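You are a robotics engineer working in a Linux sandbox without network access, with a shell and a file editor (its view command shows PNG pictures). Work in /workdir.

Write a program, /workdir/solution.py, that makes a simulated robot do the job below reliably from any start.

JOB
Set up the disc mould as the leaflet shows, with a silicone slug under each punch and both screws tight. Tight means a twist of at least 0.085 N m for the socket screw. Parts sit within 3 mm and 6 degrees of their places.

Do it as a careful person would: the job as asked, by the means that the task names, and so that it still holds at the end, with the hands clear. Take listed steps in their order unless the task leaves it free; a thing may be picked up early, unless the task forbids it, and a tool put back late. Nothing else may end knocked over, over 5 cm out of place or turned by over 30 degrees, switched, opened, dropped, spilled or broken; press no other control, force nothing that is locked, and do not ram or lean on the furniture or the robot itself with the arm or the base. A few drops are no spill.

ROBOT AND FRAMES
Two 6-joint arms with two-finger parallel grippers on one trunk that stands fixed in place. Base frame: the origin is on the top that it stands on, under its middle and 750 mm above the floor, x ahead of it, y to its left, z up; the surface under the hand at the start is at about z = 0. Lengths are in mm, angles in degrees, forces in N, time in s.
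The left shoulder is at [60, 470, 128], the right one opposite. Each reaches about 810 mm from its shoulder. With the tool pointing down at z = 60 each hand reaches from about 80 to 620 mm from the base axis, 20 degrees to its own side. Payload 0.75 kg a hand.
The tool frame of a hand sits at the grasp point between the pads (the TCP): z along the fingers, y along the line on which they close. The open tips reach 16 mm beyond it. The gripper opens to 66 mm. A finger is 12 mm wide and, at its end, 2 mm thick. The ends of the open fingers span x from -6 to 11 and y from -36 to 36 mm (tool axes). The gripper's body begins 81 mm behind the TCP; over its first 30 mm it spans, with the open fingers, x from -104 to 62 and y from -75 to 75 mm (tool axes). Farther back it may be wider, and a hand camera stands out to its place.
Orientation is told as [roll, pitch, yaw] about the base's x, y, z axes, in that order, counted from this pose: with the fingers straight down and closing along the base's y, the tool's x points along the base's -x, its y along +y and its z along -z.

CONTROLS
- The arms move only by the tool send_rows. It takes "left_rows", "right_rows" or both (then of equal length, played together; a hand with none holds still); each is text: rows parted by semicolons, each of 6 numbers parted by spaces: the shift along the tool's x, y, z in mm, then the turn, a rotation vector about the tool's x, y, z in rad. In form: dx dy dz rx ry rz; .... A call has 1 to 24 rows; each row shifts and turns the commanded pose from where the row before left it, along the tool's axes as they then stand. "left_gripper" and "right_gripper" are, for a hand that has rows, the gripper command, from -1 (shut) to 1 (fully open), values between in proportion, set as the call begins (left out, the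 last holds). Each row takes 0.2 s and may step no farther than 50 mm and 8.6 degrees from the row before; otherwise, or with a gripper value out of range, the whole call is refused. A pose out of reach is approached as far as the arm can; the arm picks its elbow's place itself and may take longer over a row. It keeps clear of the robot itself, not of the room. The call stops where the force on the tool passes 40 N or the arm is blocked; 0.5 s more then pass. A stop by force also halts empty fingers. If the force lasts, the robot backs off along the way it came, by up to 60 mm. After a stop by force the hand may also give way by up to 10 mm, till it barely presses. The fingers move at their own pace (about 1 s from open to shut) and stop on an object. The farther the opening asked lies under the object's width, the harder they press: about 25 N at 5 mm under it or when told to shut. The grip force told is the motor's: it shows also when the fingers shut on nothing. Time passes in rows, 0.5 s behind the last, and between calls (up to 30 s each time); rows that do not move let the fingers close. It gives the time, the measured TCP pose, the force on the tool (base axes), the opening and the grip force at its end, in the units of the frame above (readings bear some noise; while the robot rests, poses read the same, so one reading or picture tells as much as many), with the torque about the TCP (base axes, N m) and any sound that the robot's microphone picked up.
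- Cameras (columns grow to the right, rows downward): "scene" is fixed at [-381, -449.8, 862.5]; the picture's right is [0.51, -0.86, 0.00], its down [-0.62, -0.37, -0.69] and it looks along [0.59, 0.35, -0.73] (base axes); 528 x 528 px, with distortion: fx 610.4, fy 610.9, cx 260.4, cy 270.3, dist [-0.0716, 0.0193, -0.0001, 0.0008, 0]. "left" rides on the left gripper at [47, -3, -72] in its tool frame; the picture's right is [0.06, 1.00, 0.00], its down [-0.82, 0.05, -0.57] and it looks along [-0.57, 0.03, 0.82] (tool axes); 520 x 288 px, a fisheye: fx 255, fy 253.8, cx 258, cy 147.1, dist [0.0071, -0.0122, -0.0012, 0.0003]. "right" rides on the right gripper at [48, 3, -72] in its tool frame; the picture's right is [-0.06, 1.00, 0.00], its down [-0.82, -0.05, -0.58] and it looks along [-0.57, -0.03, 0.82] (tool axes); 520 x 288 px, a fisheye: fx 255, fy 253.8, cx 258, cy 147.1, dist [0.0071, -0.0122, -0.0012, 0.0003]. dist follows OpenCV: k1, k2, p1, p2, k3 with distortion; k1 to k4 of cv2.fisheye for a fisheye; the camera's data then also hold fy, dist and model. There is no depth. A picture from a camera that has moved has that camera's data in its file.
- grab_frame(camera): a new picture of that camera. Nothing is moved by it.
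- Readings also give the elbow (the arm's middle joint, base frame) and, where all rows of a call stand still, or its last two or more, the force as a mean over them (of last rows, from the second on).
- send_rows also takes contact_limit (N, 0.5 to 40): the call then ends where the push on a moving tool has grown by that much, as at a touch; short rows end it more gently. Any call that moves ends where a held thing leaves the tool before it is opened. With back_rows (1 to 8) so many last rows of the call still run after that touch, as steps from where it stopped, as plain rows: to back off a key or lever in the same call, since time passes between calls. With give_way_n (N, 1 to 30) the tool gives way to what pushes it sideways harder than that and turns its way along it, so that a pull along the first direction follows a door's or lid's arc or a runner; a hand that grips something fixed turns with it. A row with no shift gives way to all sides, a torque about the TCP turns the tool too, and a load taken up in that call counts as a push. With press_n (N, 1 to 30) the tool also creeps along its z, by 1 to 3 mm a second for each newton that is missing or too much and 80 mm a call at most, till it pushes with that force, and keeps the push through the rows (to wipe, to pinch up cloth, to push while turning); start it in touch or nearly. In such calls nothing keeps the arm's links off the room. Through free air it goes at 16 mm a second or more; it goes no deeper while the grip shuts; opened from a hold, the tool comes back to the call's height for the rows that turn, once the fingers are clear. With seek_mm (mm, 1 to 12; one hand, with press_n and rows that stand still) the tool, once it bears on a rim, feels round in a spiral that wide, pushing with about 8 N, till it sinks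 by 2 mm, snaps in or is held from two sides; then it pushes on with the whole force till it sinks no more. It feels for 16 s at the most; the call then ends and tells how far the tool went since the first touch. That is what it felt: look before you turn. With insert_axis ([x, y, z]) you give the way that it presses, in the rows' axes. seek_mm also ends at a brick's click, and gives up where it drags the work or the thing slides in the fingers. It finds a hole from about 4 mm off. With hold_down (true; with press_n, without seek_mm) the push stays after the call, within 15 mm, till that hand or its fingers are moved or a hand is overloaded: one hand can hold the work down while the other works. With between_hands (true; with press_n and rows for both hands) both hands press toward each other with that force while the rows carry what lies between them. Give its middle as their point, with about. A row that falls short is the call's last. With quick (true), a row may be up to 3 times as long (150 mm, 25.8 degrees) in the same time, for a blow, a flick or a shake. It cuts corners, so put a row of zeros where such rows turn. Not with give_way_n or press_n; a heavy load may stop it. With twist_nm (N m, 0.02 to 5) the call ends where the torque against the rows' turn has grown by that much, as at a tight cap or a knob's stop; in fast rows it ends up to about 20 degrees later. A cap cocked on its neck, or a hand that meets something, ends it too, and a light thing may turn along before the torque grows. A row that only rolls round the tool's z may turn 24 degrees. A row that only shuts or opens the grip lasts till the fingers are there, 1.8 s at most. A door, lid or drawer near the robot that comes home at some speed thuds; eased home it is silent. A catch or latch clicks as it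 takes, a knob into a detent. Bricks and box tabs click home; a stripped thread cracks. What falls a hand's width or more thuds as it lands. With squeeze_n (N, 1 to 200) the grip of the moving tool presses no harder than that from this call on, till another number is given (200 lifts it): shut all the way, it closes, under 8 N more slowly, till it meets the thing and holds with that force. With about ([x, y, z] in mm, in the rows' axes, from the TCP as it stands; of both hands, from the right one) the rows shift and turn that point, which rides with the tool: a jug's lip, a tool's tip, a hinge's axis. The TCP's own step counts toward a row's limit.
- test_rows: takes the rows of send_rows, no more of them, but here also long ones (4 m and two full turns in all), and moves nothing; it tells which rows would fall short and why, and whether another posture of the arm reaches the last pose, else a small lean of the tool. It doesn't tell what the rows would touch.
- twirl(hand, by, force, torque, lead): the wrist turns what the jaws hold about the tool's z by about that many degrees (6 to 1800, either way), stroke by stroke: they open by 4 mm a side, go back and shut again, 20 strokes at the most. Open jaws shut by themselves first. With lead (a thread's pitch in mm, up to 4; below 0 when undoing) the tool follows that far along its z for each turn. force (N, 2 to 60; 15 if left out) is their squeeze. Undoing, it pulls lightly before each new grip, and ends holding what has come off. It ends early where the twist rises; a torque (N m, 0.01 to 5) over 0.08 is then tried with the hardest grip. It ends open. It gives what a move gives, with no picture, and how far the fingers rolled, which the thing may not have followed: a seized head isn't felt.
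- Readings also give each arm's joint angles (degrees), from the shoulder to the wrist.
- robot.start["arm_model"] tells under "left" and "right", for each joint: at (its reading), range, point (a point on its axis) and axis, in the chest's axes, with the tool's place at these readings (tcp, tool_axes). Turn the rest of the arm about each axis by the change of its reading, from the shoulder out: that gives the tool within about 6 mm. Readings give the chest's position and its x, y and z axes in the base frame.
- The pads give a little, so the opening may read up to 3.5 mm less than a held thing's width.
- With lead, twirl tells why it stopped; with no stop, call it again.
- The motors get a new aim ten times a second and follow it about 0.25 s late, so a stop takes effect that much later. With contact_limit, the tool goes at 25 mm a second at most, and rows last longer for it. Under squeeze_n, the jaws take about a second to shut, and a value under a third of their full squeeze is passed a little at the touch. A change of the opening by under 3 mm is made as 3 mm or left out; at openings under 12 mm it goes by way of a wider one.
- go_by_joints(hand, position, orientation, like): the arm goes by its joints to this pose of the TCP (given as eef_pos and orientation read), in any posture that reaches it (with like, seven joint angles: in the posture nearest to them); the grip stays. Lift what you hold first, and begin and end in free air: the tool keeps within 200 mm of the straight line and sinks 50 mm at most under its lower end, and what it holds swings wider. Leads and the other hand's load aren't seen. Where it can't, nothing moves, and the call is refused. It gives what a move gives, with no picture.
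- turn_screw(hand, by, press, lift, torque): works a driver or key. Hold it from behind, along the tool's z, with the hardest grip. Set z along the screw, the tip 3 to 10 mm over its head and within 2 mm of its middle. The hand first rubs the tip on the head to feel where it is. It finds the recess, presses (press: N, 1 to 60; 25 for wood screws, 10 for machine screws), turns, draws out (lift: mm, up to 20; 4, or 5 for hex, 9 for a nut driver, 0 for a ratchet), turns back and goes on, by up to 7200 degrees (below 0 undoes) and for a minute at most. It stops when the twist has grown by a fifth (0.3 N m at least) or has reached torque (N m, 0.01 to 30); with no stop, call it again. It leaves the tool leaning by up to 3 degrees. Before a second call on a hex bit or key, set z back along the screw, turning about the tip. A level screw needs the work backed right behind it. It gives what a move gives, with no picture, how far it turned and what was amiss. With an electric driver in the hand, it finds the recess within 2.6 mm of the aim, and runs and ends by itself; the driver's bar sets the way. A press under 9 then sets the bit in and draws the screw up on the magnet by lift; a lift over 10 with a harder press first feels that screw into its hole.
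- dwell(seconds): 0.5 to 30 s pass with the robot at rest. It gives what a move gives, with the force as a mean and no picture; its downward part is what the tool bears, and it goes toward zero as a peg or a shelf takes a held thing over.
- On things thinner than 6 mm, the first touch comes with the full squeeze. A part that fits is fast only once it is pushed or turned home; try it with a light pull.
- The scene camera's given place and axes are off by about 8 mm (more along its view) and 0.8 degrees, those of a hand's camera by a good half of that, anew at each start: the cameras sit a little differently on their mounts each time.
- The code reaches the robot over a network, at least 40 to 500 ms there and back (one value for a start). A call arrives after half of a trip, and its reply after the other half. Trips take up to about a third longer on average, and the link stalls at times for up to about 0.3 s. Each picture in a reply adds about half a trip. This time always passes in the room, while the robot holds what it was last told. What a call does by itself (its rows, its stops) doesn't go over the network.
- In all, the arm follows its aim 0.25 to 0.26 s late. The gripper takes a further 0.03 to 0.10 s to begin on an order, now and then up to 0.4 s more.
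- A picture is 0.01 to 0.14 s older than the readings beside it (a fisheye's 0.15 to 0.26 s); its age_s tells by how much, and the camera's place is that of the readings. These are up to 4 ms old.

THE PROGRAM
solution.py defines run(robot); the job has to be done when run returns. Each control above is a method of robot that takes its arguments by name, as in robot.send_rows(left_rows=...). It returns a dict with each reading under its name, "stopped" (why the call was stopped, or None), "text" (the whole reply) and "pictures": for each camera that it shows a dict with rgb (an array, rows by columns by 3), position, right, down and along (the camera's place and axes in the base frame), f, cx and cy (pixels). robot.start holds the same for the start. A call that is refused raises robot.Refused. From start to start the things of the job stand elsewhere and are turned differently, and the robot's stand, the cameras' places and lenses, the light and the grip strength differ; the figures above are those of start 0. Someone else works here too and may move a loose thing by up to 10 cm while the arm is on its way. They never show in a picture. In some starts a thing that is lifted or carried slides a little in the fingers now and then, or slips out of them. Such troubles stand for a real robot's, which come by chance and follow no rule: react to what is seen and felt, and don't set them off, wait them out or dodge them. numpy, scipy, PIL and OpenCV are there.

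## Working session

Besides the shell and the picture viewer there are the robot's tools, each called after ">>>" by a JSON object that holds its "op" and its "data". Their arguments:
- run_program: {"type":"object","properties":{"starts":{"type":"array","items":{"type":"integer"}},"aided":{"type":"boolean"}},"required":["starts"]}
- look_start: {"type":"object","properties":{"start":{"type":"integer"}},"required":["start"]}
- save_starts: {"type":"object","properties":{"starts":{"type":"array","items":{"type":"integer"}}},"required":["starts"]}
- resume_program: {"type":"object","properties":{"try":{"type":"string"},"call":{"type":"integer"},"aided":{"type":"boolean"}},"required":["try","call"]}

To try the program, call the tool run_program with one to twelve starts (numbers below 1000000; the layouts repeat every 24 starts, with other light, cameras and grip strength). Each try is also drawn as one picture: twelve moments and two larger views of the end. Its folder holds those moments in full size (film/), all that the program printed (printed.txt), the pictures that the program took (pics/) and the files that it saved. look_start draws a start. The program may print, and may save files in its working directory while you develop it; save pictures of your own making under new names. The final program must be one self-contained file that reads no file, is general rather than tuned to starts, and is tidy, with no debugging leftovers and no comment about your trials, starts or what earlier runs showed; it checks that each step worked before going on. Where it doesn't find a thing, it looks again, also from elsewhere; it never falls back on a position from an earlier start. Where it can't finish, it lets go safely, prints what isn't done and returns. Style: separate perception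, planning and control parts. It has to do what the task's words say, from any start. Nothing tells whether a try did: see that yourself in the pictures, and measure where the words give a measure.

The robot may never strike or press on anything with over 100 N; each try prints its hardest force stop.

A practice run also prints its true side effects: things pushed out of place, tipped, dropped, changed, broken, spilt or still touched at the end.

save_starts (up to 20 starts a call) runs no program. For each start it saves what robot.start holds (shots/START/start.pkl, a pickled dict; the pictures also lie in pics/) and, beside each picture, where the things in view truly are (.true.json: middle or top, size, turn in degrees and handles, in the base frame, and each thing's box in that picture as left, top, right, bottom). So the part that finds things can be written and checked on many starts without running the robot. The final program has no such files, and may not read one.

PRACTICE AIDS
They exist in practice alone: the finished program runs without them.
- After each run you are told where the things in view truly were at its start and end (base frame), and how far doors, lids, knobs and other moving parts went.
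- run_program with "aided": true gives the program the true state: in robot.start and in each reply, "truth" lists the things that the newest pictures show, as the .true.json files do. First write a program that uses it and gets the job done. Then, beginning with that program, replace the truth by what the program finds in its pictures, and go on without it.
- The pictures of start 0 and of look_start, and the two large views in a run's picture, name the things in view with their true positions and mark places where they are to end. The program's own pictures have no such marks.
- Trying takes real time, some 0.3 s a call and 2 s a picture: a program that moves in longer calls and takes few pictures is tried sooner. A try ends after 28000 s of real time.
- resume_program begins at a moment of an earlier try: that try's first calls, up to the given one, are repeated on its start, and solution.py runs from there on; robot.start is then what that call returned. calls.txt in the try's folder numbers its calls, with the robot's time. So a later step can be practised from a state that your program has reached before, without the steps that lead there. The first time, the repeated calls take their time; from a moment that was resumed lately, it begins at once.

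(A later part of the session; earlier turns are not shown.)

```bash
cd /workdir && wc -l src/*.py && cat build.sh && ls
```

```text
   102 src/00_head.py
   285 src/10_shapes.py
   160 src/20_picture.py
   115 src/22_calib.py
   167 src/24_find.py
   298 src/26_bench.py
    90 src/30_kin.py
    96 src/32_plan.py
   313 src/34_grasp.py
   176 src/50_hand.py
   146 src/52_insert.py
   404 src/60_fitter.py
   139 src/70_job.py
    13 src/90_run.py
  2504 total
#!/bin/bash
# usage: build.sh [dev script]  -> solution.py
cd /workdir
if [ -n "$1" ]; then cat src/[0-8]*.py dev/devlib.py "$1" > solution.py; else cat src/*.py | grep -v '#DEV$' > solution.py; fi
python -m py_compile solution.py && wc -l solution.py
__pycache__
build.sh
dev
pics
runs
shots
solution.py
src
start0
tmp
```

```bash
cd /workdir && cat src/00_head.py src/10_shapes.py src/20_picture.py
```

```text
"""Sets up the disc mould: inserts, retainer plate, screws, slugs, punches, pillars, press plate, thermometer.

Parts of the file:
  shapes      what the parts and the robot measure
  perception  shapes fitted to the pictures of the hand cameras, and the arms calibrated from them
  planning    kinematics, clearances, choice of grasps and paths
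  control     moves, grips and insertions
  job         the leaflet's steps, each one checked

Lengths are in mm. Poses are 4 x 4 matrices; a_b is the pose of frame b in frame a.
"""
import copy
import itertools
from collections import Counter
from dataclasses import dataclass, field

import cv2
import numpy as np
from numpy.linalg import inv, norm
from scipy.spatial.transform import Rotation

UP = np.array([0.0, 0.0, 1.0])
TOOL_DOWN = np.diag([-1.0, 1.0, -1.0])


class Trouble(Exception):
    """A step did not work."""


class Absent(Trouble):
    """A part is not where it was thought to be."""


class Askew(Trouble):
    """A part cannot be set in as it is held."""


class NoSlug(Askew):
    """A punch has sunk too deep."""


class MouldMoved(Trouble):
    """The mould is not where it was seen before."""


def first_of(option):
    return option[0]


def pose(position=(0, 0, 0), rotation=None):
    matrix = np.eye(4)
    matrix[:3, 3] = position
    if rotation is not None:
        matrix[:3, :3] = rotation
    return matrix


def turn(rotvec):
    return cv2.Rodrigues(np.array(rotvec, float))[0]


def rotvec_of(rotation):
    return Rotation.from_matrix(rotation).as_rotvec()


def flat_pose(x, y, yaw=0.0, z=0.0):
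    """An upright pose; yaw in degrees."""
    return pose((x, y, z), turn(UP * np.radians(yaw)))


def yaw_of(matrix):
    return np.degrees(np.arctan2(matrix[1, 0], matrix[0, 0]))


def tilt_of(matrix):
    return np.degrees(np.arccos(np.clip(matrix[2, 2], -1, 1)))


def wrap(degrees, period=360.0):
    return (degrees + period / 2) % period - period / 2


def step_pose(step):
    """The pose of a shift and a rotation vector."""
    return pose(step[:3], turn(step[3:6]))


def step_of(matrix):
    return np.r_[matrix[:3, 3], rotvec_of(matrix[:3, :3])]


def pose_gap(a, b):
    """Shift and turn, in their parent's axes, that take pose b to pose a."""
    return np.r_[a[:3, 3] - b[:3, 3], rotvec_of(a[:3, :3] @ b[:3, :3].T)]


def shifted(matrix, shift):
    return pose(shift) @ matrix


def carry(matrix, points):
    return np.asarray(points, float) @ matrix[:3, :3].T + matrix[:3, 3]


# ======================================================================================================
# Shapes
# ======================================================================================================

def ring(x, y, z, radius, count):
    """Points and tangents of a level circle."""
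    angle = (np.arange(count) + 0.5) * 2 * np.pi / count
    cos, sin, one = np.cos(angle), np.sin(angle), np.ones(count)
    return np.c_[x + radius * cos, y + radius * sin, z * one], np.c_[-sin, cos, 0 * one]


def line(start, end, count):
    """Points and tangents of a straight edge."""
    start, span = np.array(start, float), np.subtract(end, start, dtype=float)
    share = (np.arange(count) + 0.5) / count
    return start + share[:, None] * span, np.tile(span / norm(span), (count, 1))


def join(curves):
    return np.vstack([c[0] for c in curves]), np.vstack([c[1] for c in curves])


def sight_span(start, end, low, high):
    """The shares of sight lines, from start to end, between which one coordinate lies within low..high."""
    run = np.where(np.abs(end - start) < 1e-9, 1e-9, end - start)
    a, b = (low - start) / run, (high - start) / run
    return np.minimum(a, b), np.maximum(a, b)


@dataclass(frozen=True)
class Round:
    """A turned part, standing on z = 0: cylinders (radius, from z, to z), and the radius of a bore in its top.

    Its rests are the tilts at which it may lie once it has fallen over.
    """
    name: str
    colour: str
    steps: tuple
    bore: float = 0.0
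    rests: tuple = ()

    @property
    def height(self):
        return self.steps[-1][2]

    @property
    def radius(self):
        return max(step[0] for step in self.steps)

    def top_edges(self):
        radii = [r for r in (self.steps[-1][0], self.bore) if r]
        return join([ring(0, 0, self.height, r, 24) for r in radii])

    def edges(self, eye):
        """The edges that an eye at this place of the part's frame can see."""
        curves = [ring(0, 0, self.height, self.bore, 36)] if self.bore else []
        bearing, distance = np.arctan2(eye[1], eye[0]), norm(eye[:2])
        for radius, low, high in self.steps:
            count = int(np.clip(4 * radius, 20, 48))
            curves += [ring(0, 0, low, radius, count), ring(0, 0, high, radius, count)]
            if distance > 1.3 * radius:
                for angle in bearing + np.arccos(radius / distance) * np.array([-1, 1]):
                    x, y = radius * np.cos(angle), radius * np.sin(angle)
                    curves.append(line((x, y, low), (x, y, high), int(np.clip((high - low) / 2.5, 2, 30))))
        points, tangents = join(curves)
        seen = ~self.hides(points, eye, -0.05)
        return points[seen], tangents[seen]

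    def hides(self, points, eye, swell):
        hidden = np.zeros(len(points), bool)
        run = (eye - points)[:, :2]
        nearest = -(points[:, :2] * run).sum(1) / ((run ** 2).sum(1) + 1e-9)
        for radius, low, high in self.steps:
            first, last = sight_span(points[:, 2], eye[2], low - swell, high + swell)
            first, last = np.maximum(first, 0), np.minimum(last, 1)
            share = np.clip(nearest, first, np.maximum(first, last))
            hidden |= (first < last) & (norm(points[:, :2] + share[:, None] * run, axis=1) < radius + swell)
        return hidden

    def face(self):
        """Points of the top face."""
        outer = self.steps[-1][0]
        radii = [(outer + self.bore) / 2] if self.bore else [0.3 * outer, 0.65 * outer]
        return join([ring(0, 0, self.height, r, 16) for r in radii])[0]

    def surround(self, margin):
        """Points of the ground around it."""
        return ring(0, 0, 0, self.radius + margin, 24)[0]

    def skin(self):
        """Points all over it."""
        return np.vstack([ring(0, 0, z, r, 8)[0] for r, low, high in self.steps
                          for z in np.linspace(low, high, int((high - low) / 15) + 2)])

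    def distance(self, points):
        out = norm(points[:, :2], axis=1)
        return np.min([np.hypot(np.maximum(out - r, 0), np.maximum(np.maximum(low - points[:, 2], points[:, 2] - high), 0))
                       for r, low, high in self.steps], axis=0)


@dataclass(frozen=True)
class Block:
    """A flat part, lying on z = 0 about its middle, with holes (x, y, radius) in its top."""
    name: str
    colour: str
    length: float
    width: float
    height: float
    holes: tuple = ()
    rests = ()

    def corners(self, z, margin=0.0):
        x, y = self.length / 2 + margin, self.width / 2 + margin
        return np.array([(x, y, z), (-x, y, z), (-x, -y, z), (x, -y, z)])

    def rim(self, z, spacing, margin=0.0):
        corners = self.corners(z, margin)
        return [line(a, b, int(norm(b - a) / spacing) + 1) for a, b in zip(corners, np.roll(corners, -1, 0))]

    def top_edges(self):
        return join(self.rim(self.height, 8) + [ring(x, y, self.height, r, 16) for x, y, r in self.holes if r > 5])

    def edges(self, eye):
        return join(self.rim(self.height, 3.5)
                    + [ring(x, y, self.height, r, int(np.clip(3.5 * r, 12, 40))) for x, y, r in self.holes])

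    def hides(self, points, eye, swell):
        half = np.array([self.length, self.width, self.height]) / 2
        middle = UP * half
        first, last = sight_span(points, eye, middle - half - swell, middle + half + swell)
        return np.maximum(first.max(1), 0) < np.minimum(last.min(1), 1)

    def face(self):
        x, y = np.meshgrid(np.linspace(-0.46, 0.46, 13) * self.length, np.linspace(-0.38, 0.38, 4) * self.width)
        points = np.c_[x.ravel(), y.ravel(), np.full(x.size, self.height)]
        for x, y, radius in self.holes:
            points = points[norm(points[:, :2] - (x, y), axis=1) > radius + 2]
        return points

    def surround(self, margin):
        return join(self.rim(0, 15, margin))[0]

    def skin(self):
        return join(self.rim(0, 20) + self.rim(self.height, 20) + [(self.corners(0), self.corners(0))])[0]

    def distance(self, points):
        half = np.array([self.length, self.width, self.height]) / 2
        return norm(np.maximum(np.abs(points - UP * half) - half, 0), axis=1)


@dataclass(frozen=True)
class Stack:
    """Things that are put together and seen as one."""
    members: tuple

    def edges(self, eye):
        curves = []
        for member in self.members:
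            points, tangents = member.shape.edges(carry(inv(member.pose), eye))
            points, tangents = carry(member.pose, points), tangents @ member.pose[:3, :3].T
            seen = ~hidden_by([other for other in self.members if other is not member], points, eye)
            curves.append((points[seen], tangents[seen]))
        return join(curves)


def hidden_by(things, points, eye, swell=0.7):
    hidden = np.zeros(len(points), bool)
    for thing in things:
        own = inv(thing.pose)
        hidden |= thing.shape.hides(carry(own, points), carry(own, eye), swell)
    return hidden


def holes(places, radius, shift=0.0):
    return tuple((x + shift, y, radius) for x, y in places)


# Places in the bolster's frame; its x runs toward the thermometer's end.
POCKETS = ((-48.0, 0.0), (-12.0, 0.0), (24.0, 0.0))
SCREW_HOLES = ((-80.0, -13.0), (56.0, 13.0))
PILLAR_HOLES = ((-80.0, 13.0), (56.0, -13.0))
THERMOMETER_HOLE = (88.0, 0.0)
PLATE_MIDDLE = (-12.0, 0.0)

BOLSTER = Block("bolster", "steel", 200.0, 66.0, 28.0, holes(POCKETS, 15.2) + holes(PILLAR_HOLES, 6.1)
                + holes(SCREW_HOLES, 2.6) + holes([THERMOMETER_HOLE], 3.0))
RETAINER = Block("retainer plate", "red", 160.0, 50.0, 12.0, holes(POCKETS, 12.9, 12) + holes(PILLAR_HOLES, 6.6, 12)
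                 + holes(SCREW_HOLES, 3.4, 12))
PRESS_PLATE = Block("press plate", "blue", 160.0, 50.0, 12.0, holes(PILLAR_HOLES, 6.8, 12))
RACK = Block("rack", "beige", 240.0, 40.0, 26.0)
INSERT = Round("insert", "steel", ((14.75, 0.0, 18.3), (12.25, 18.3, 39.6)), bore=9.0, rests=(90, 180))
SLUG = Round("slug", "white", ((8.3, 1.0, 10.3),), rests=(90,))
PUNCH = Round("punch", "brass", ((8.4, 0.0, 16.0), (11.95, 16.0, 26.7)), rests=(76, 180))
SCREW = Round("screw", "black", ((2.5, 0.0, 19.0), (4.65, 19.0, 26.0)), rests=(83, 180))
PILLAR = Round("pillar", "steel", ((5.85, 0.0, 79.3),), rests=(90,))
THERMOMETER = Round("thermometer", "white", ((2.9, 0.0, 37.5), (14.6, 37.5, 46.5)), rests=(73, 90, 180))
KEY_STAND = Block("key's stand", "beige", 60.0, 45.0, 18.0)
KEY_ROOM = Block("hex key", "black", 130.0, 50.0, 23.0)
RACK_SLOTS = ((SCREW, -99.5, 13.0), (SCREW, -57.5, 13.0), (PILLAR, -10.0, 4.0), (PILLAR, 40.0, 4.0),
              (THERMOMETER, 98.0, 4.0))
RACKED = (SCREW, PILLAR, THERMOMETER)
BORE_BOTTOM, SLUG_THICKNESS, SLUG_TOP_RADIUS = 20.0, 11.0, 7.6
LEAFLET_WIDTH, LEAFLET_HEIGHT, LEAFLET_LEAN = 400.0, 300.0, 22.0

# The point of the tool, between the fingertips, at which parts are gripped.
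PINCH = np.array([3.0, 0.0, 15.5])


class Fingers:
    """The fingers in the tool's frame. Their y is counted outward from the half opening."""

    TIP_NEAR = np.array([8.47, 0.22, 16.7])
    TIP_FAR = np.array([-1.52, -0.09, 15.76])
    ROOT_FAR = np.array([-21.83, 5.59, -40.0])
    BACK_NEAR = np.array([17.15, 22.87, -30.0])

    def __init__(self, opening):
        self.opening = opening

    def both(self, points):
        return [np.multiply(points, (1, side, 1)) + (0, side * self.opening / 2, 0) for side in (-1, 1)]

    def edges(self, eye):
        curves = []
        for near, far, root, back in self.both([self.TIP_NEAR, self.TIP_FAR, self.ROOT_FAR, self.BACK_NEAR]):
            curves += [line(0.85 * near + 0.15 * far, 0.15 * near + 0.85 * far, 8), line(far, root, 30),
                       line(near, 0.4 * near + 0.6 * back, 24)]
        return join(curves)

    def outlines(self):
        """For each finger, its outline from the back over the tip to the root."""
        near, far, root, back = self.TIP_NEAR, self.TIP_FAR, self.ROOT_FAR, self.BACK_NEAR
        return self.both([back, (back + near) / 2, near, far, (far + root) / 2, root, 1.3 * root - 0.3 * far])


@dataclass(eq=False)
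class Thing:
    """A shape at a pose."""
    shape: object
    pose: np.ndarray

    @property
    def place(self):
        return self.pose[:3, 3]

    @property
    def middle(self):
        return carry(self.pose, UP * self.shape.height / 2)

    @property
    def fallen(self):
        return tilt_of(self.pose) > 45

    def seen_from(self, frame):
        return Thing(self.shape, inv(frame) @ self.pose)


def tilted(shape, middle, yaw, tilt):
    """The pose of a part with its middle at this place, and its top tilted toward this yaw."""
    return flat_pose(*middle[:2], yaw, middle[2]) @ pose(rotation=turn((0, np.radians(tilt), 0))) @ pose(-UP * shape.height / 2)


def resting(shape, place, yaw, tilt):
    """The pose of a part that rests on the bench with its middle over this place."""
    if not tilt:
        return flat_pose(*place[:2], yaw)
    sunk = tilted(shape, (*place[:2], 0), yaw, tilt)
    return shifted(sunk, -UP * carry(sunk, [(r, 0, z) for r, low, high in shape.steps for z in (low, high)])[:, 2].min())


def rest_of(shape, matrix):
    """The middle, yaw and tilt of the nearest pose in which a part can rest. A turned part that stands has no yaw."""
    tilt = min((0, *shape.rests), key=lambda rest: abs(rest - tilt_of(matrix)))
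    lies = np.degrees(np.arctan2(matrix[1, 2], matrix[0, 2])) if tilt % 180 else 0.0
    return Thing(shape, matrix).middle, yaw_of(matrix) if isinstance(shape, Block) else lies, tilt


def at_rest(shape, matrix):
    return tilted(shape, *rest_of(shape, matrix))


def on_bench(shape, matrix):
    return resting(shape, *rest_of(shape, matrix))


# ======================================================================================================
# Perception: pictures, and shapes fitted to their edges
# ======================================================================================================

class Picture:
    """A picture of a hand camera, with the arm's joints and the fingers' opening at that moment."""

    def __init__(self, data, side, joints, opening):
        self.side, self.joints, self.opening = side, joints, opening
        self.focal = np.array([data["f"], data["fy"]])
        self.centre = np.array([data["cx"], data["cy"]])
        self.distortion = np.asarray(data["dist"], float)
        self.rgb = cv2.GaussianBlur(np.asarray(data["rgb"], np.float32), (0, 0), 0.7)
        rows, columns = self.rgb.shape[:2]
        self.lens = np.zeros((rows, columns), np.uint8)
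        cv2.circle(self.lens, (columns // 2, rows // 2), columns // 2 - 4, 1, -1)
        self.lens[:3] = self.lens[-3:] = 0
        self.clear = self.lens

    def bend(self, angle):
        k, square = self.distortion, angle ** 2
        return 1 + square * (k[0] + square * (k[1] + square * (k[2] + square * k[3])))

    def project(self, points):
        out = np.hypot(points[..., 0], points[..., 1]) + 1e-9
        angle = np.minimum(np.arctan2(out, points[..., 2]), 1.6)
        return self.centre + self.focal * points[..., :2] * (angle * self.bend(angle) / out)[..., None]

    def rays(self, pixels):
        flat = (pixels - self.centre) / self.focal
        bent = norm(flat, axis=-1, keepdims=True) + 1e-9
        angle = bent
        for _ in range(5):
            angle = bent / self.bend(angle)
        return np.concatenate([flat / bent * np.sin(angle), np.cos(angle)], axis=-1)

    def mask_fingers(self, tool_camera):
        covered = np.zeros_like(self.lens)
        rows, columns = covered.shape
        for outline, edge in zip(Fingers(self.opening).outlines(), (-40, columns + 40)):
            pixels = self.project(carry(inv(tool_camera), outline))
            knuckle = pixels[0, 1] - 14
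            pixels = np.r_[pixels, [(edge, rows + 100), (edge, knuckle), (pixels[0, 0], knuckle)]]
            cv2.fillPoly(covered, [np.round(pixels).astype(np.int32)], 1)
        self.clear = self.lens * (cv2.dilate(covered, np.ones((5, 5))) == 0)

    def shows(self, pixels):
        column, row = np.round(pixels[..., 0]).astype(int), np.round(pixels[..., 1]).astype(int)
        rows, columns = self.clear.shape
        return self.clear[np.clip(row, 0, rows - 1), np.clip(column, 0, columns - 1)] > 0

    def sample(self, pixels, image=None):
        """Values at pixels, which come as rows of points."""
        pixels = np.asarray(pixels, np.float32)
        return cv2.remap(self.rgb if image is None else image, pixels[..., 0], pixels[..., 1], cv2.INTER_CUBIC,
                         borderMode=cv2.BORDER_REPLICATE)

    def edges_across(self, pixels, normals, reach, keep=3):
        """Offsets along the normals, and strengths (0 to 1), of the strongest edges near each pixel."""
        offsets = np.arange(-np.ceil(reach) - 1, np.ceil(reach) + 1.01, 0.5)
        tangents = normals[:, ::-1] * (1, -1)
        profile = np.mean([self.sample((pixels + side * tangents)[:, None] + offsets[:, None] * normals[:, None])
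                           for side in (-1, 0, 1)], axis=0)
        slope = norm(profile[:, 2:] - profile[:, :-2], axis=2)
        before, here, after = slope[:, :-2], slope[:, 1:-1], slope[:, 2:]
        peaks = np.where((here > before) & (here >= after), here, 0)
        within = np.clip(0.5 * (before - after) / np.minimum(before - 2 * here + after, -1e-6), -0.5, 0.5)
        best = np.argsort(-peaks, axis=1)[:, :keep]
        strength = np.take_along_axis(peaks, best, 1) ** 2
        return offsets[2:-2][best] + 0.5 * np.take_along_axis(within, best, 1), strength / (strength + 7.0 ** 2)


@dataclass
class Fit:
    """A part's pose in the camera's frame. The information is that of a small step in the part's own frame."""
    pose: np.ndarray
    score: float = 0.0
    seen: float = 0.0
    information: np.ndarray = field(default_factory=lambda: np.zeros((6, 6)))


def spread(shift, degrees):
    """The covariance of a small step, from standard deviations."""
    return np.diag(np.r_[np.broadcast_to(shift, 3), np.radians(np.broadcast_to(degrees, 3))] ** 2)


def adjoint(a_b):
    """Maps a small step in frame b to the same motion as a step in frame a."""
    rotation = a_b[:3, :3]
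    return np.block([[rotation, np.cross(a_b[:3, 3], rotation.T).T], [np.zeros((3, 3)), rotation]])


def spread_in(a_b, covariance):
    """A covariance given in frame b, seen in frame a."""
    return adjoint(a_b) @ covariance @ adjoint(a_b).T


def pixels_and_normals(picture, camera_part, points, tangents):
    pixels = picture.project(carry(camera_part, points))
    along = picture.project(carry(camera_part, points + 0.1 * tangents)) - pixels
    return pixels, along[:, ::-1] * (1, -1) / (norm(along, axis=1, keepdims=True) + 1e-12)


def visible_edges(picture, shape, camera_part, blockers):
    """The shape's edge points that the picture shows, their pixels and normals, and their share of all its edges."""
    points, tangents = shape.edges(inv(camera_part)[:3, 3])
    pixels, normals = pixels_and_normals(picture, camera_part, points, tangents)
    seen = picture.shows(pixels) & ~hidden_by(blockers, carry(camera_part, points), np.zeros(3))
    return points[seen], pixels[seen], normals[seen], seen.sum() / max(len(seen), 1)


COARSE = (7.0, 5.0, 3.5, 2.2, 1.4, 1.0, 0.8)
FINE = (3.0, 2.0, 1.3, 0.9, 0.8)


def fit_shape(picture, shape, guess, covariance, widths=FINE, blockers=(), start=None):
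    """Moves a shape from its guessed pose until its edges lie on the picture's, searching ever more narrowly.

    The covariance tells how far the guess may be off. Blockers are things in the camera's frame that hide edges.
    """
    current, prior = guess if start is None else start, inv(covariance)
    nudges = np.array([0.01] * 3 + [1e-4] * 3)
    for width in widths:
        points, pixels, normals, seen = visible_edges(picture, shape, current, blockers)
        if len(points) < 10:
            return Fit(current)
        offsets, strength = picture.edges_across(pixels, normals, max(3.0, 2 * width))

        def slide(at):
            return ((picture.project(carry(at, points)) - pixels) * normals).sum(1)

        slopes = np.stack([slide(current @ step_pose(step)) for step in np.diag(nudges)], 1) / nudges
        for _ in range(3):
            misses = offsets - slide(current)[:, None]
            weights = strength * np.exp(-0.5 * (misses / width) ** 2)
            weights /= (weights.sum(1, keepdims=True) + 0.15) * (1.5 * width) ** 2
            information = slopes.T @ (slopes * weights.sum(1)[:, None])
            pull = slopes.T @ (weights * misses).sum(1) - prior @ step_of(inv(guess) @ current)
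            current = current @ step_pose(np.linalg.solve(information + prior, pull))
    return Fit(current, (strength * np.exp(-0.5 * misses ** 2)).max(1).mean(), seen, information)


def fit_around(picture, shape, guess, covariance, offsets, widths=FINE, blockers=()):
    """The best fit among those that start from these offsets of the guess, given in the part's frame."""
    fits = [fit_shape(picture, shape, guess, covariance, widths, blockers, guess @ offset) for offset in offsets]
    return max(fits, key=lambda fit: fit.score * min(fit.seen, 0.5))


def star(radius, count=6):
    """No shift, and shifts of this length in all level directions."""
    return [pose()] + [pose(shift) for shift in ring(0, 0, 0, radius, count)[0]]


def fit_resting(picture, camera, thing, covariance, offsets, widths, blockers, shape=None):
    """Fits a thing of the base frame. Covariance and offsets are given in level axes at its middle."""
    level = inv(thing.pose) @ pose(thing.middle)
    return fit_around(picture, shape or thing.shape, inv(camera) @ thing.pose, spread_in(level, covariance),
                      [level @ offset @ inv(level) for offset in offsets], widths, blockers)
```

```bash
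cd /workdir && cat src/22_calib.py src/24_find.py
```

```text
# ======================================================================================================
# Perception: where the hands truly are
# ======================================================================================================

MOUNT_SPREAD = ((4.0, 3.5, 5.5), 0.45)
READING_SPREAD = spread(0.35, 0.12)


def fit_mount(pictures, tool_camera):
    """The camera's true pose on the gripper and its covariance, from the fingers in its pictures."""
    covariance, guess, fingers = spread(*MOUNT_SPREAD), inv(tool_camera), Fingers(pictures[0].opening)
    blend = copy.copy(pictures[0])
    blend.rgb = np.mean([picture.rgb for picture in pictures], axis=0)
    starts = [pose(shift) for shift in itertools.product(range(-12, 13, 4), range(-10, 11, 4), (-10, 0, 10))]
    best = fit_around(blend, fingers, guess, covariance, starts, COARSE)
    if best.score < 0.5:
        raise Trouble("the hand camera does not show the fingers")
    fits = [fit_shape(picture, fingers, guess, covariance, start=best.pose) for picture in pictures]
    best = max(fits, key=lambda fit: fit.score)
    fits = [fit for fit in fits if fit.score > 0.9 * best.score]
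    step = np.mean([step_of(inv(best.pose) @ fit.pose) for fit in fits], axis=0)
    return inv(best.pose @ step_pose(step)), inv(inv(covariance) + 2 * best.information)


@dataclass
class Sighting:
    """A flat part on the bench, as one picture shows it."""
    side: str
    joints: np.ndarray
    fit: Fit
    landmark: Thing


class Calibration:
    """Turns joint readings into true poses. It learns the arms' errors from flat parts seen from several places.

    Per arm it estimates six joint offsets, the sag of shoulder and elbow, and a small step of the camera's mount.
    """

    SIZE = 14

    def __init__(self, arms):
        self.arms = arms
        self.errors = {side: np.zeros(self.SIZE) for side in arms}
        self.mounts, self.priors = {}, {}
        self.sightings = []

    def set_mount(self, side, tool_camera, covariance):
        self.mounts[side] = tool_camera
        prior = np.diag(np.r_[1.2, 0.8, 0.8, 3.0, 1.5, 2.0, 0.5, 0.5, np.ones(6)] ** 2)
        prior[8:, 8:] = covariance
        self.priors[side] = inv(prior)

    def mount(self, side):
        return step_pose(self.errors[side][8:]) @ self.mounts[side]

    def error_map(self, side, joints):
        """The joints' errors per unit of the first eight estimated values."""
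        _, points, _ = self.arms[side].chain(joints)
        levers = [norm((points[4] - points[k])[:2]) / 300 - typical for k, typical in ((1, 1.3), (2, 0.9))]
        return np.c_[np.eye(6), np.eye(6)[:, 1:3] * levers]

    def offset(self, side, joints):
        return self.error_map(side, joints) @ self.errors[side][:8]

    def tool(self, side, joints):
        """The true pose of the tool at these joint readings."""
        return self.arms[side].tool(joints + self.offset(side, joints))

    def camera(self, picture):
        return self.tool(picture.side, picture.joints) @ self.mount(picture.side)

    def joints(self, side, tool):
        """The joint readings at which the tool truly has this pose."""
        true = self.arms[side].joints(tool)
        return true - self.offset(side, true - self.offset(side, true))

    def add(self, picture, fit, landmark):
        self.sightings.append(Sighting(picture.side, picture.joints, fit, landmark))
        for _ in range(2):
            self.improve()

    def improve(self):
        """One Gauss-Newton step on the arms' errors and the landmarks' places."""
        landmarks = list({id(s.landmark): s.landmark for s in self.sightings}.values())
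        first = {side: k * self.SIZE for k, side in enumerate(self.arms)}
        base = self.SIZE * len(self.arms)
        size = base + 3 * len(landmarks)
        normal, pull = 1e-6 * np.eye(size), np.zeros(size)
        for side, prior in self.priors.items():
            own = slice(first[side], first[side] + self.SIZE)
            normal[own, own] += prior
            pull[own] -= prior @ self.errors[side]
        for sighting in self.sightings:
            side, error_map = sighting.side, self.error_map(sighting.side, sighting.joints)
            true = sighting.joints + error_map @ self.errors[side][:8]
            tool_part = self.mount(side) @ sighting.fit.pose
            seen = self.arms[side].tool(true) @ tool_part
            miss = step_of(inv(sighting.landmark.pose) @ seen)
            slopes = np.zeros((6, size))
            by_joints = np.kron(np.eye(2), seen[:3, :3].T) @ self.arms[side].jacobian(true, seen[:3, 3])
            slopes[:, first[side]:first[side] + self.SIZE] = np.c_[by_joints @ error_map, adjoint(inv(tool_part))]
            at = base + 3 * landmarks.index(sighting.landmark)
            slopes[(0, 1, 5), (at, at + 1, at + 2)] = -1
            weight = inv(inv(sighting.fit.information + inv(spread(50, 20))) + spread_in(inv(tool_part), READING_SPREAD))
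            weight /= 1 + miss @ weight @ miss / 60 * (len(self.sightings) > 6)
            normal += slopes.T @ weight @ slopes
            pull -= slopes.T @ weight @ miss
        step = np.linalg.solve(normal, pull)
        for side in self.arms:
            self.errors[side] += step[first[side]:first[side] + self.SIZE]
        for landmark, (x, y, yaw) in zip(landmarks, step[base:].reshape(-1, 3)):
            landmark.pose = landmark.pose @ flat_pose(x, y, np.degrees(yaw))


# ======================================================================================================
# Perception: finding things anywhere in a picture
# ======================================================================================================

BENCH_LOW, BENCH_HIGH = np.array([-130.0, -560.0]), np.array([520.0, 560.0])


def tints(rgb):
    """Red against green, blue against green (both logarithmic), and green."""
    logs = np.log(np.maximum(rgb, 0) + 8)
    return logs[..., 0] - logs[..., 1], logs[..., 2] - logs[..., 1], rgb[..., 1]


def has_colour(rgb, colour):
    red, blue, green = tints(rgb)
    neutral = (np.abs(red) < 0.13) & (np.abs(blue) < 0.16)
    mat = (red < -0.09) & (blue < 0.1)
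    return {"mat": mat,
            "mat or its sheen": mat | ((red < 0.03) & (np.abs(blue) < 0.16) & (green < 140)),
            "steel": neutral & (green > 45),
            "white": neutral & (green > 115),
            "red": red > 0.3,
            "blue": (red < -0.25) & (blue > 0.08),
            "brass": (red > -0.06) & ((blue < -0.25) | (green > 200)),
            "beige": (red > -0.06) & (red < 0.3) & (blue < 0.0) & (green > 70),
            "black": (np.abs(red) < 0.25) & (np.abs(blue) < 0.3)}[colour]


class Overhead:
    """A picture redrawn as a map of one level over the bench. Rows run along x and columns along y."""

    def __init__(self, picture, camera, level, cell):
        reach = 1.7 * (camera[2, 3] - level)
        low, high = np.maximum(camera[:2, 3] - reach, BENCH_LOW), np.minimum(camera[:2, 3] + reach, BENCH_HIGH)
        x, y = np.meshgrid(*[np.arange(a, max(b, a + 20), cell) for a, b in zip(low, high)], indexing="ij")
        self.eye, self.cell, self.points = camera[:3, 3], cell, np.dstack([x, y, np.full(x.shape, level)])
        pixels = picture.project(carry(inv(camera), self.points))
        self.rgb = picture.sample(pixels)
        self.valid = picture.shows(pixels) & (norm(self.points[..., :2] - camera[:2, 3], axis=2) < reach)

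    def edge_field(self, blur):
        """Edges as vectors of doubled angle and of length up to one, so that light and dark may be either way."""
        along_x, along_y = (cv2.Sobel(self.rgb, -1, *order, scale=0.125) for order in ((0, 1), (1, 0)))
        xx, xy, yy = ((a * b).sum(2) for a, b in ((along_x, along_x), (along_x, along_y), (along_y, along_y)))
        weight = cv2.erode(self.valid.astype(np.float32), np.ones((3, 3))) / (xx + yy + 6.0 ** 2)
        return [cv2.GaussianBlur(part * weight, (0, 0), blur) for part in (xx - yy, 2 * xy)]

    def peaks(self, values, least, count):
        """The cells of the highest local maxima."""
        cells = np.argwhere((values > least) & (values == cv2.dilate(values, np.ones((7, 7)))))
        return sorted(map(tuple, cells), key=lambda cell: -values[cell])[:count]

    def busy_places(self, size, others, count):
        """The places that have most edges within about this size, apart from those of the known things."""
        edges = np.maximum(np.hypot(*self.edge_field(0.5)) - 0.25, 0)
        cells = tuple(np.argwhere(edges > 0).T)
        edges[cells] *= ~hidden_by(others, self.points[cells], self.eye, 5.0)
        density = cv2.GaussianBlur(edges, (0, 0), size / 3 / self.cell)
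        return [self.points[cell] for cell in self.peaks(density, 0.3 / size, count)]

    def matches(self, shape, count, blur=0.7):
        """The upright poses at which the edges of the shape's top match best."""
        field_parts, valid = self.edge_field(blur), self.valid.astype(np.float32)
        points, tangents = shape.top_edges()
        half = int(norm(points[:, :2], axis=1).max() / self.cell) + 2
        best, best_yaw = np.zeros(valid.shape, np.float32), np.zeros(valid.shape)
        for yaw in np.arange(0.0, 360.0 if shape is BOLSTER else 180.0, 4.0) if isinstance(shape, Block) else [0.0]:
            cells = np.round(carry(flat_pose(0, 0, yaw), points)[:, :2] / self.cell).astype(int) + half
            doubled = 2 * (np.arctan2(tangents[:, 1], tangents[:, 0]) + np.radians(yaw + 90))
            sums = []
            for image, weights in zip([*field_parts, valid], (np.cos(doubled), np.sin(doubled), 1.0)):
                kernel = np.zeros((2 * half + 1, 2 * half + 1), np.float32)
                np.add.at(kernel, tuple(cells.T), weights)
                sums.append(cv2.filter2D(image, -1, kernel / len(points), borderType=cv2.BORDER_CONSTANT))
            score = (sums[0] + sums[1]) / np.maximum(sums[2], 0.7)
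            best, best_yaw = np.maximum(best, score), np.where(score > best, yaw, best_yaw)
        return [flat_pose(*self.points[cell][:2], best_yaw[cell], self.points[cell][2] - shape.height)
                for cell in self.peaks(best, 0.22, count)]


def colour_share(picture, points, colour, blockers=()):
    """The share of these points, given in the camera's frame, that show a colour; None if too few are in sight."""
    pixels = picture.project(points)
    seen = picture.shows(pixels) & ~hidden_by(blockers, points, np.zeros(3))
    return has_colour(picture.sample(pixels[seen][None]), colour).mean() if seen.sum() > 5 else None


def has_its_colour(picture, shape, camera_part, blockers, fallen=False):
    """Whether the top has the shape's colour. The side of a fallen part has lights and shades, but is not green."""
    if fallen:
        axis = line(UP, UP * (shape.height - 1), 16)[0]
        mat = colour_share(picture, carry(camera_part, axis), "mat", blockers)
        return mat is not None and mat < 0.5
    return (colour_share(picture, carry(camera_part, shape.face()), shape.colour, blockers) or 0) > 0.5


def looks_like(picture, shape, camera_part, blockers, fallen=False):
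    """Whether a thing has its colour, with the mat around it."""
    if fallen:
        points = join([ring(0, 0, z, shape.radius + 7, 12) for z in (-7, shape.height / 2, shape.height + 7)])[0]
    else:
        points = shape.surround(9)
    around = colour_share(picture, carry(camera_part, points), "mat or its sheen", [*blockers, Thing(shape, camera_part)])
    return has_its_colour(picture, shape, camera_part, blockers, fallen) and (around is None or around > 0.5)


def find_loose(picture, camera, shape, others, rough=False):
    """Fits of all things of one shape that stand on the mat, the best first. Rough is for an uncalibrated arm."""
    flat = isinstance(shape, Block)
    cell = 2.5 if flat else float(np.clip((camera[2, 3] - shape.height) / 220, 0.7, 1.3))
    blockers, found = [other.seen_from(camera) for other in others], []
    for guess in Overhead(picture, camera, shape.height, cell).matches(shape, 5 if flat else 14):
        taken = others + [Thing(shape, camera @ fit.pose) for fit in found]
        if any(thing.shape.distance(carry(inv(thing.pose), guess[None, :3, 3] + 5 * UP))[0] < 7 for thing in taken):
            continue
        guess = inv(camera) @ guess
        if not looks_like(picture, shape, guess, blockers):
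            continue
        covariance = spread_in(inv(guess), spread(9, 3)) if rough else spread((3, 3, 1.5), (0.4, 0.4, 3))
        starts = [pose(), flat_pose(0, 0, 180)] if shape is BOLSTER else [pose()]
        fit = max((fit_around(picture, shape, guess @ start, covariance, star(4, 4) if rough else [pose()],
                              COARSE if flat else FINE, blockers) for start in starts), key=lambda fit: fit.score)
        if fit.score > (0.72 if flat else 0.58) and fit.seen > 0.5 and looks_like(picture, shape, fit.pose, blockers):
            found.append(fit)
    return sorted(found, key=lambda fit: -fit.score)


def find_fallen(picture, camera, shape, others):
    """Fits of the things of one shape that have fallen over on the mat."""
    blockers, found = [other.seen_from(camera) for other in others], []
    for place in Overhead(picture, camera, shape.radius, 1.5).busy_places(max(shape.height, 2 * shape.radius), others, 6):
        guesses = [Thing(shape, resting(shape, place, yaw, tilt)) for tilt in shape.rests
                   for yaw in (range(0, 360, 24) if tilt < 180 else [0])]
        fits = [fit_resting(picture, camera, guess, spread((6, 6, 1), (1, 1, 14)), [pose()], COARSE, blockers)
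                for guess in guesses if looks_like(picture, shape, inv(camera) @ guess.pose, blockers, fallen=True)]
        found += [fit for fit in sorted(fits, key=lambda fit: -fit.score)[:1] if fit.score > 0.58 and fit.seen > 0.5]
    return found


def paper_rim(picture, camera, others):
    """Points of the bench at which, going ahead, the mat gives way to paper."""
    view = Overhead(picture, camera, 0.0, 3.0)
    paper, mat = (has_colour(view.rgb, colour) & view.valid for colour in ("white", "mat"))
    paper |= has_colour(view.rgb, "beige") & (view.rgb[..., 1] > 170) & view.valid
    rim = np.roll(paper, -1, 0) & paper & ~np.roll(paper, 1, 0) & (np.roll(mat, 2, 0) | np.roll(mat, 4, 0))
    points = view.points[rim & (view.points[..., 0] > 180)]
    return points[~hidden_by(others, points, view.eye, 9.0)]


def fit_leaflet(rim):
    """The leaflet on its stand, which leans back from the longest straight part of the rim; None if there is none."""
    best = (25, None, None)
    for yaw in np.arange(-50.0, 50.0, 1.5):
        points = carry(flat_pose(0, 0, -yaw), rim)
        counts = np.convolve(np.bincount(np.clip(points[:, 0] / 3, 0, 400).astype(int), minlength=4), np.ones(4), "same")
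        if counts.max() > best[0]:
            best = (counts.max(), yaw, points[np.abs(points[:, 0] - 3 * counts.argmax()) < 8])
    _, yaw, points = best
    if yaw is None:
        return None
    first, last = np.percentile(points[:, 1], (1, 99))
    width = max(last - first, 2 * LEAFLET_WIDTH - (last - first)) + 30
    foot = flat_pose(0, 0, yaw) @ pose((np.median(points[:, 0]), (first + last) / 2, 0))
    return Thing(Block("leaflet", "white", 80.0, width, LEAFLET_HEIGHT),
                 foot @ pose(rotation=turn((0, np.radians(LEAFLET_LEAN), 0))) @ pose((40, 0, 0)))
```

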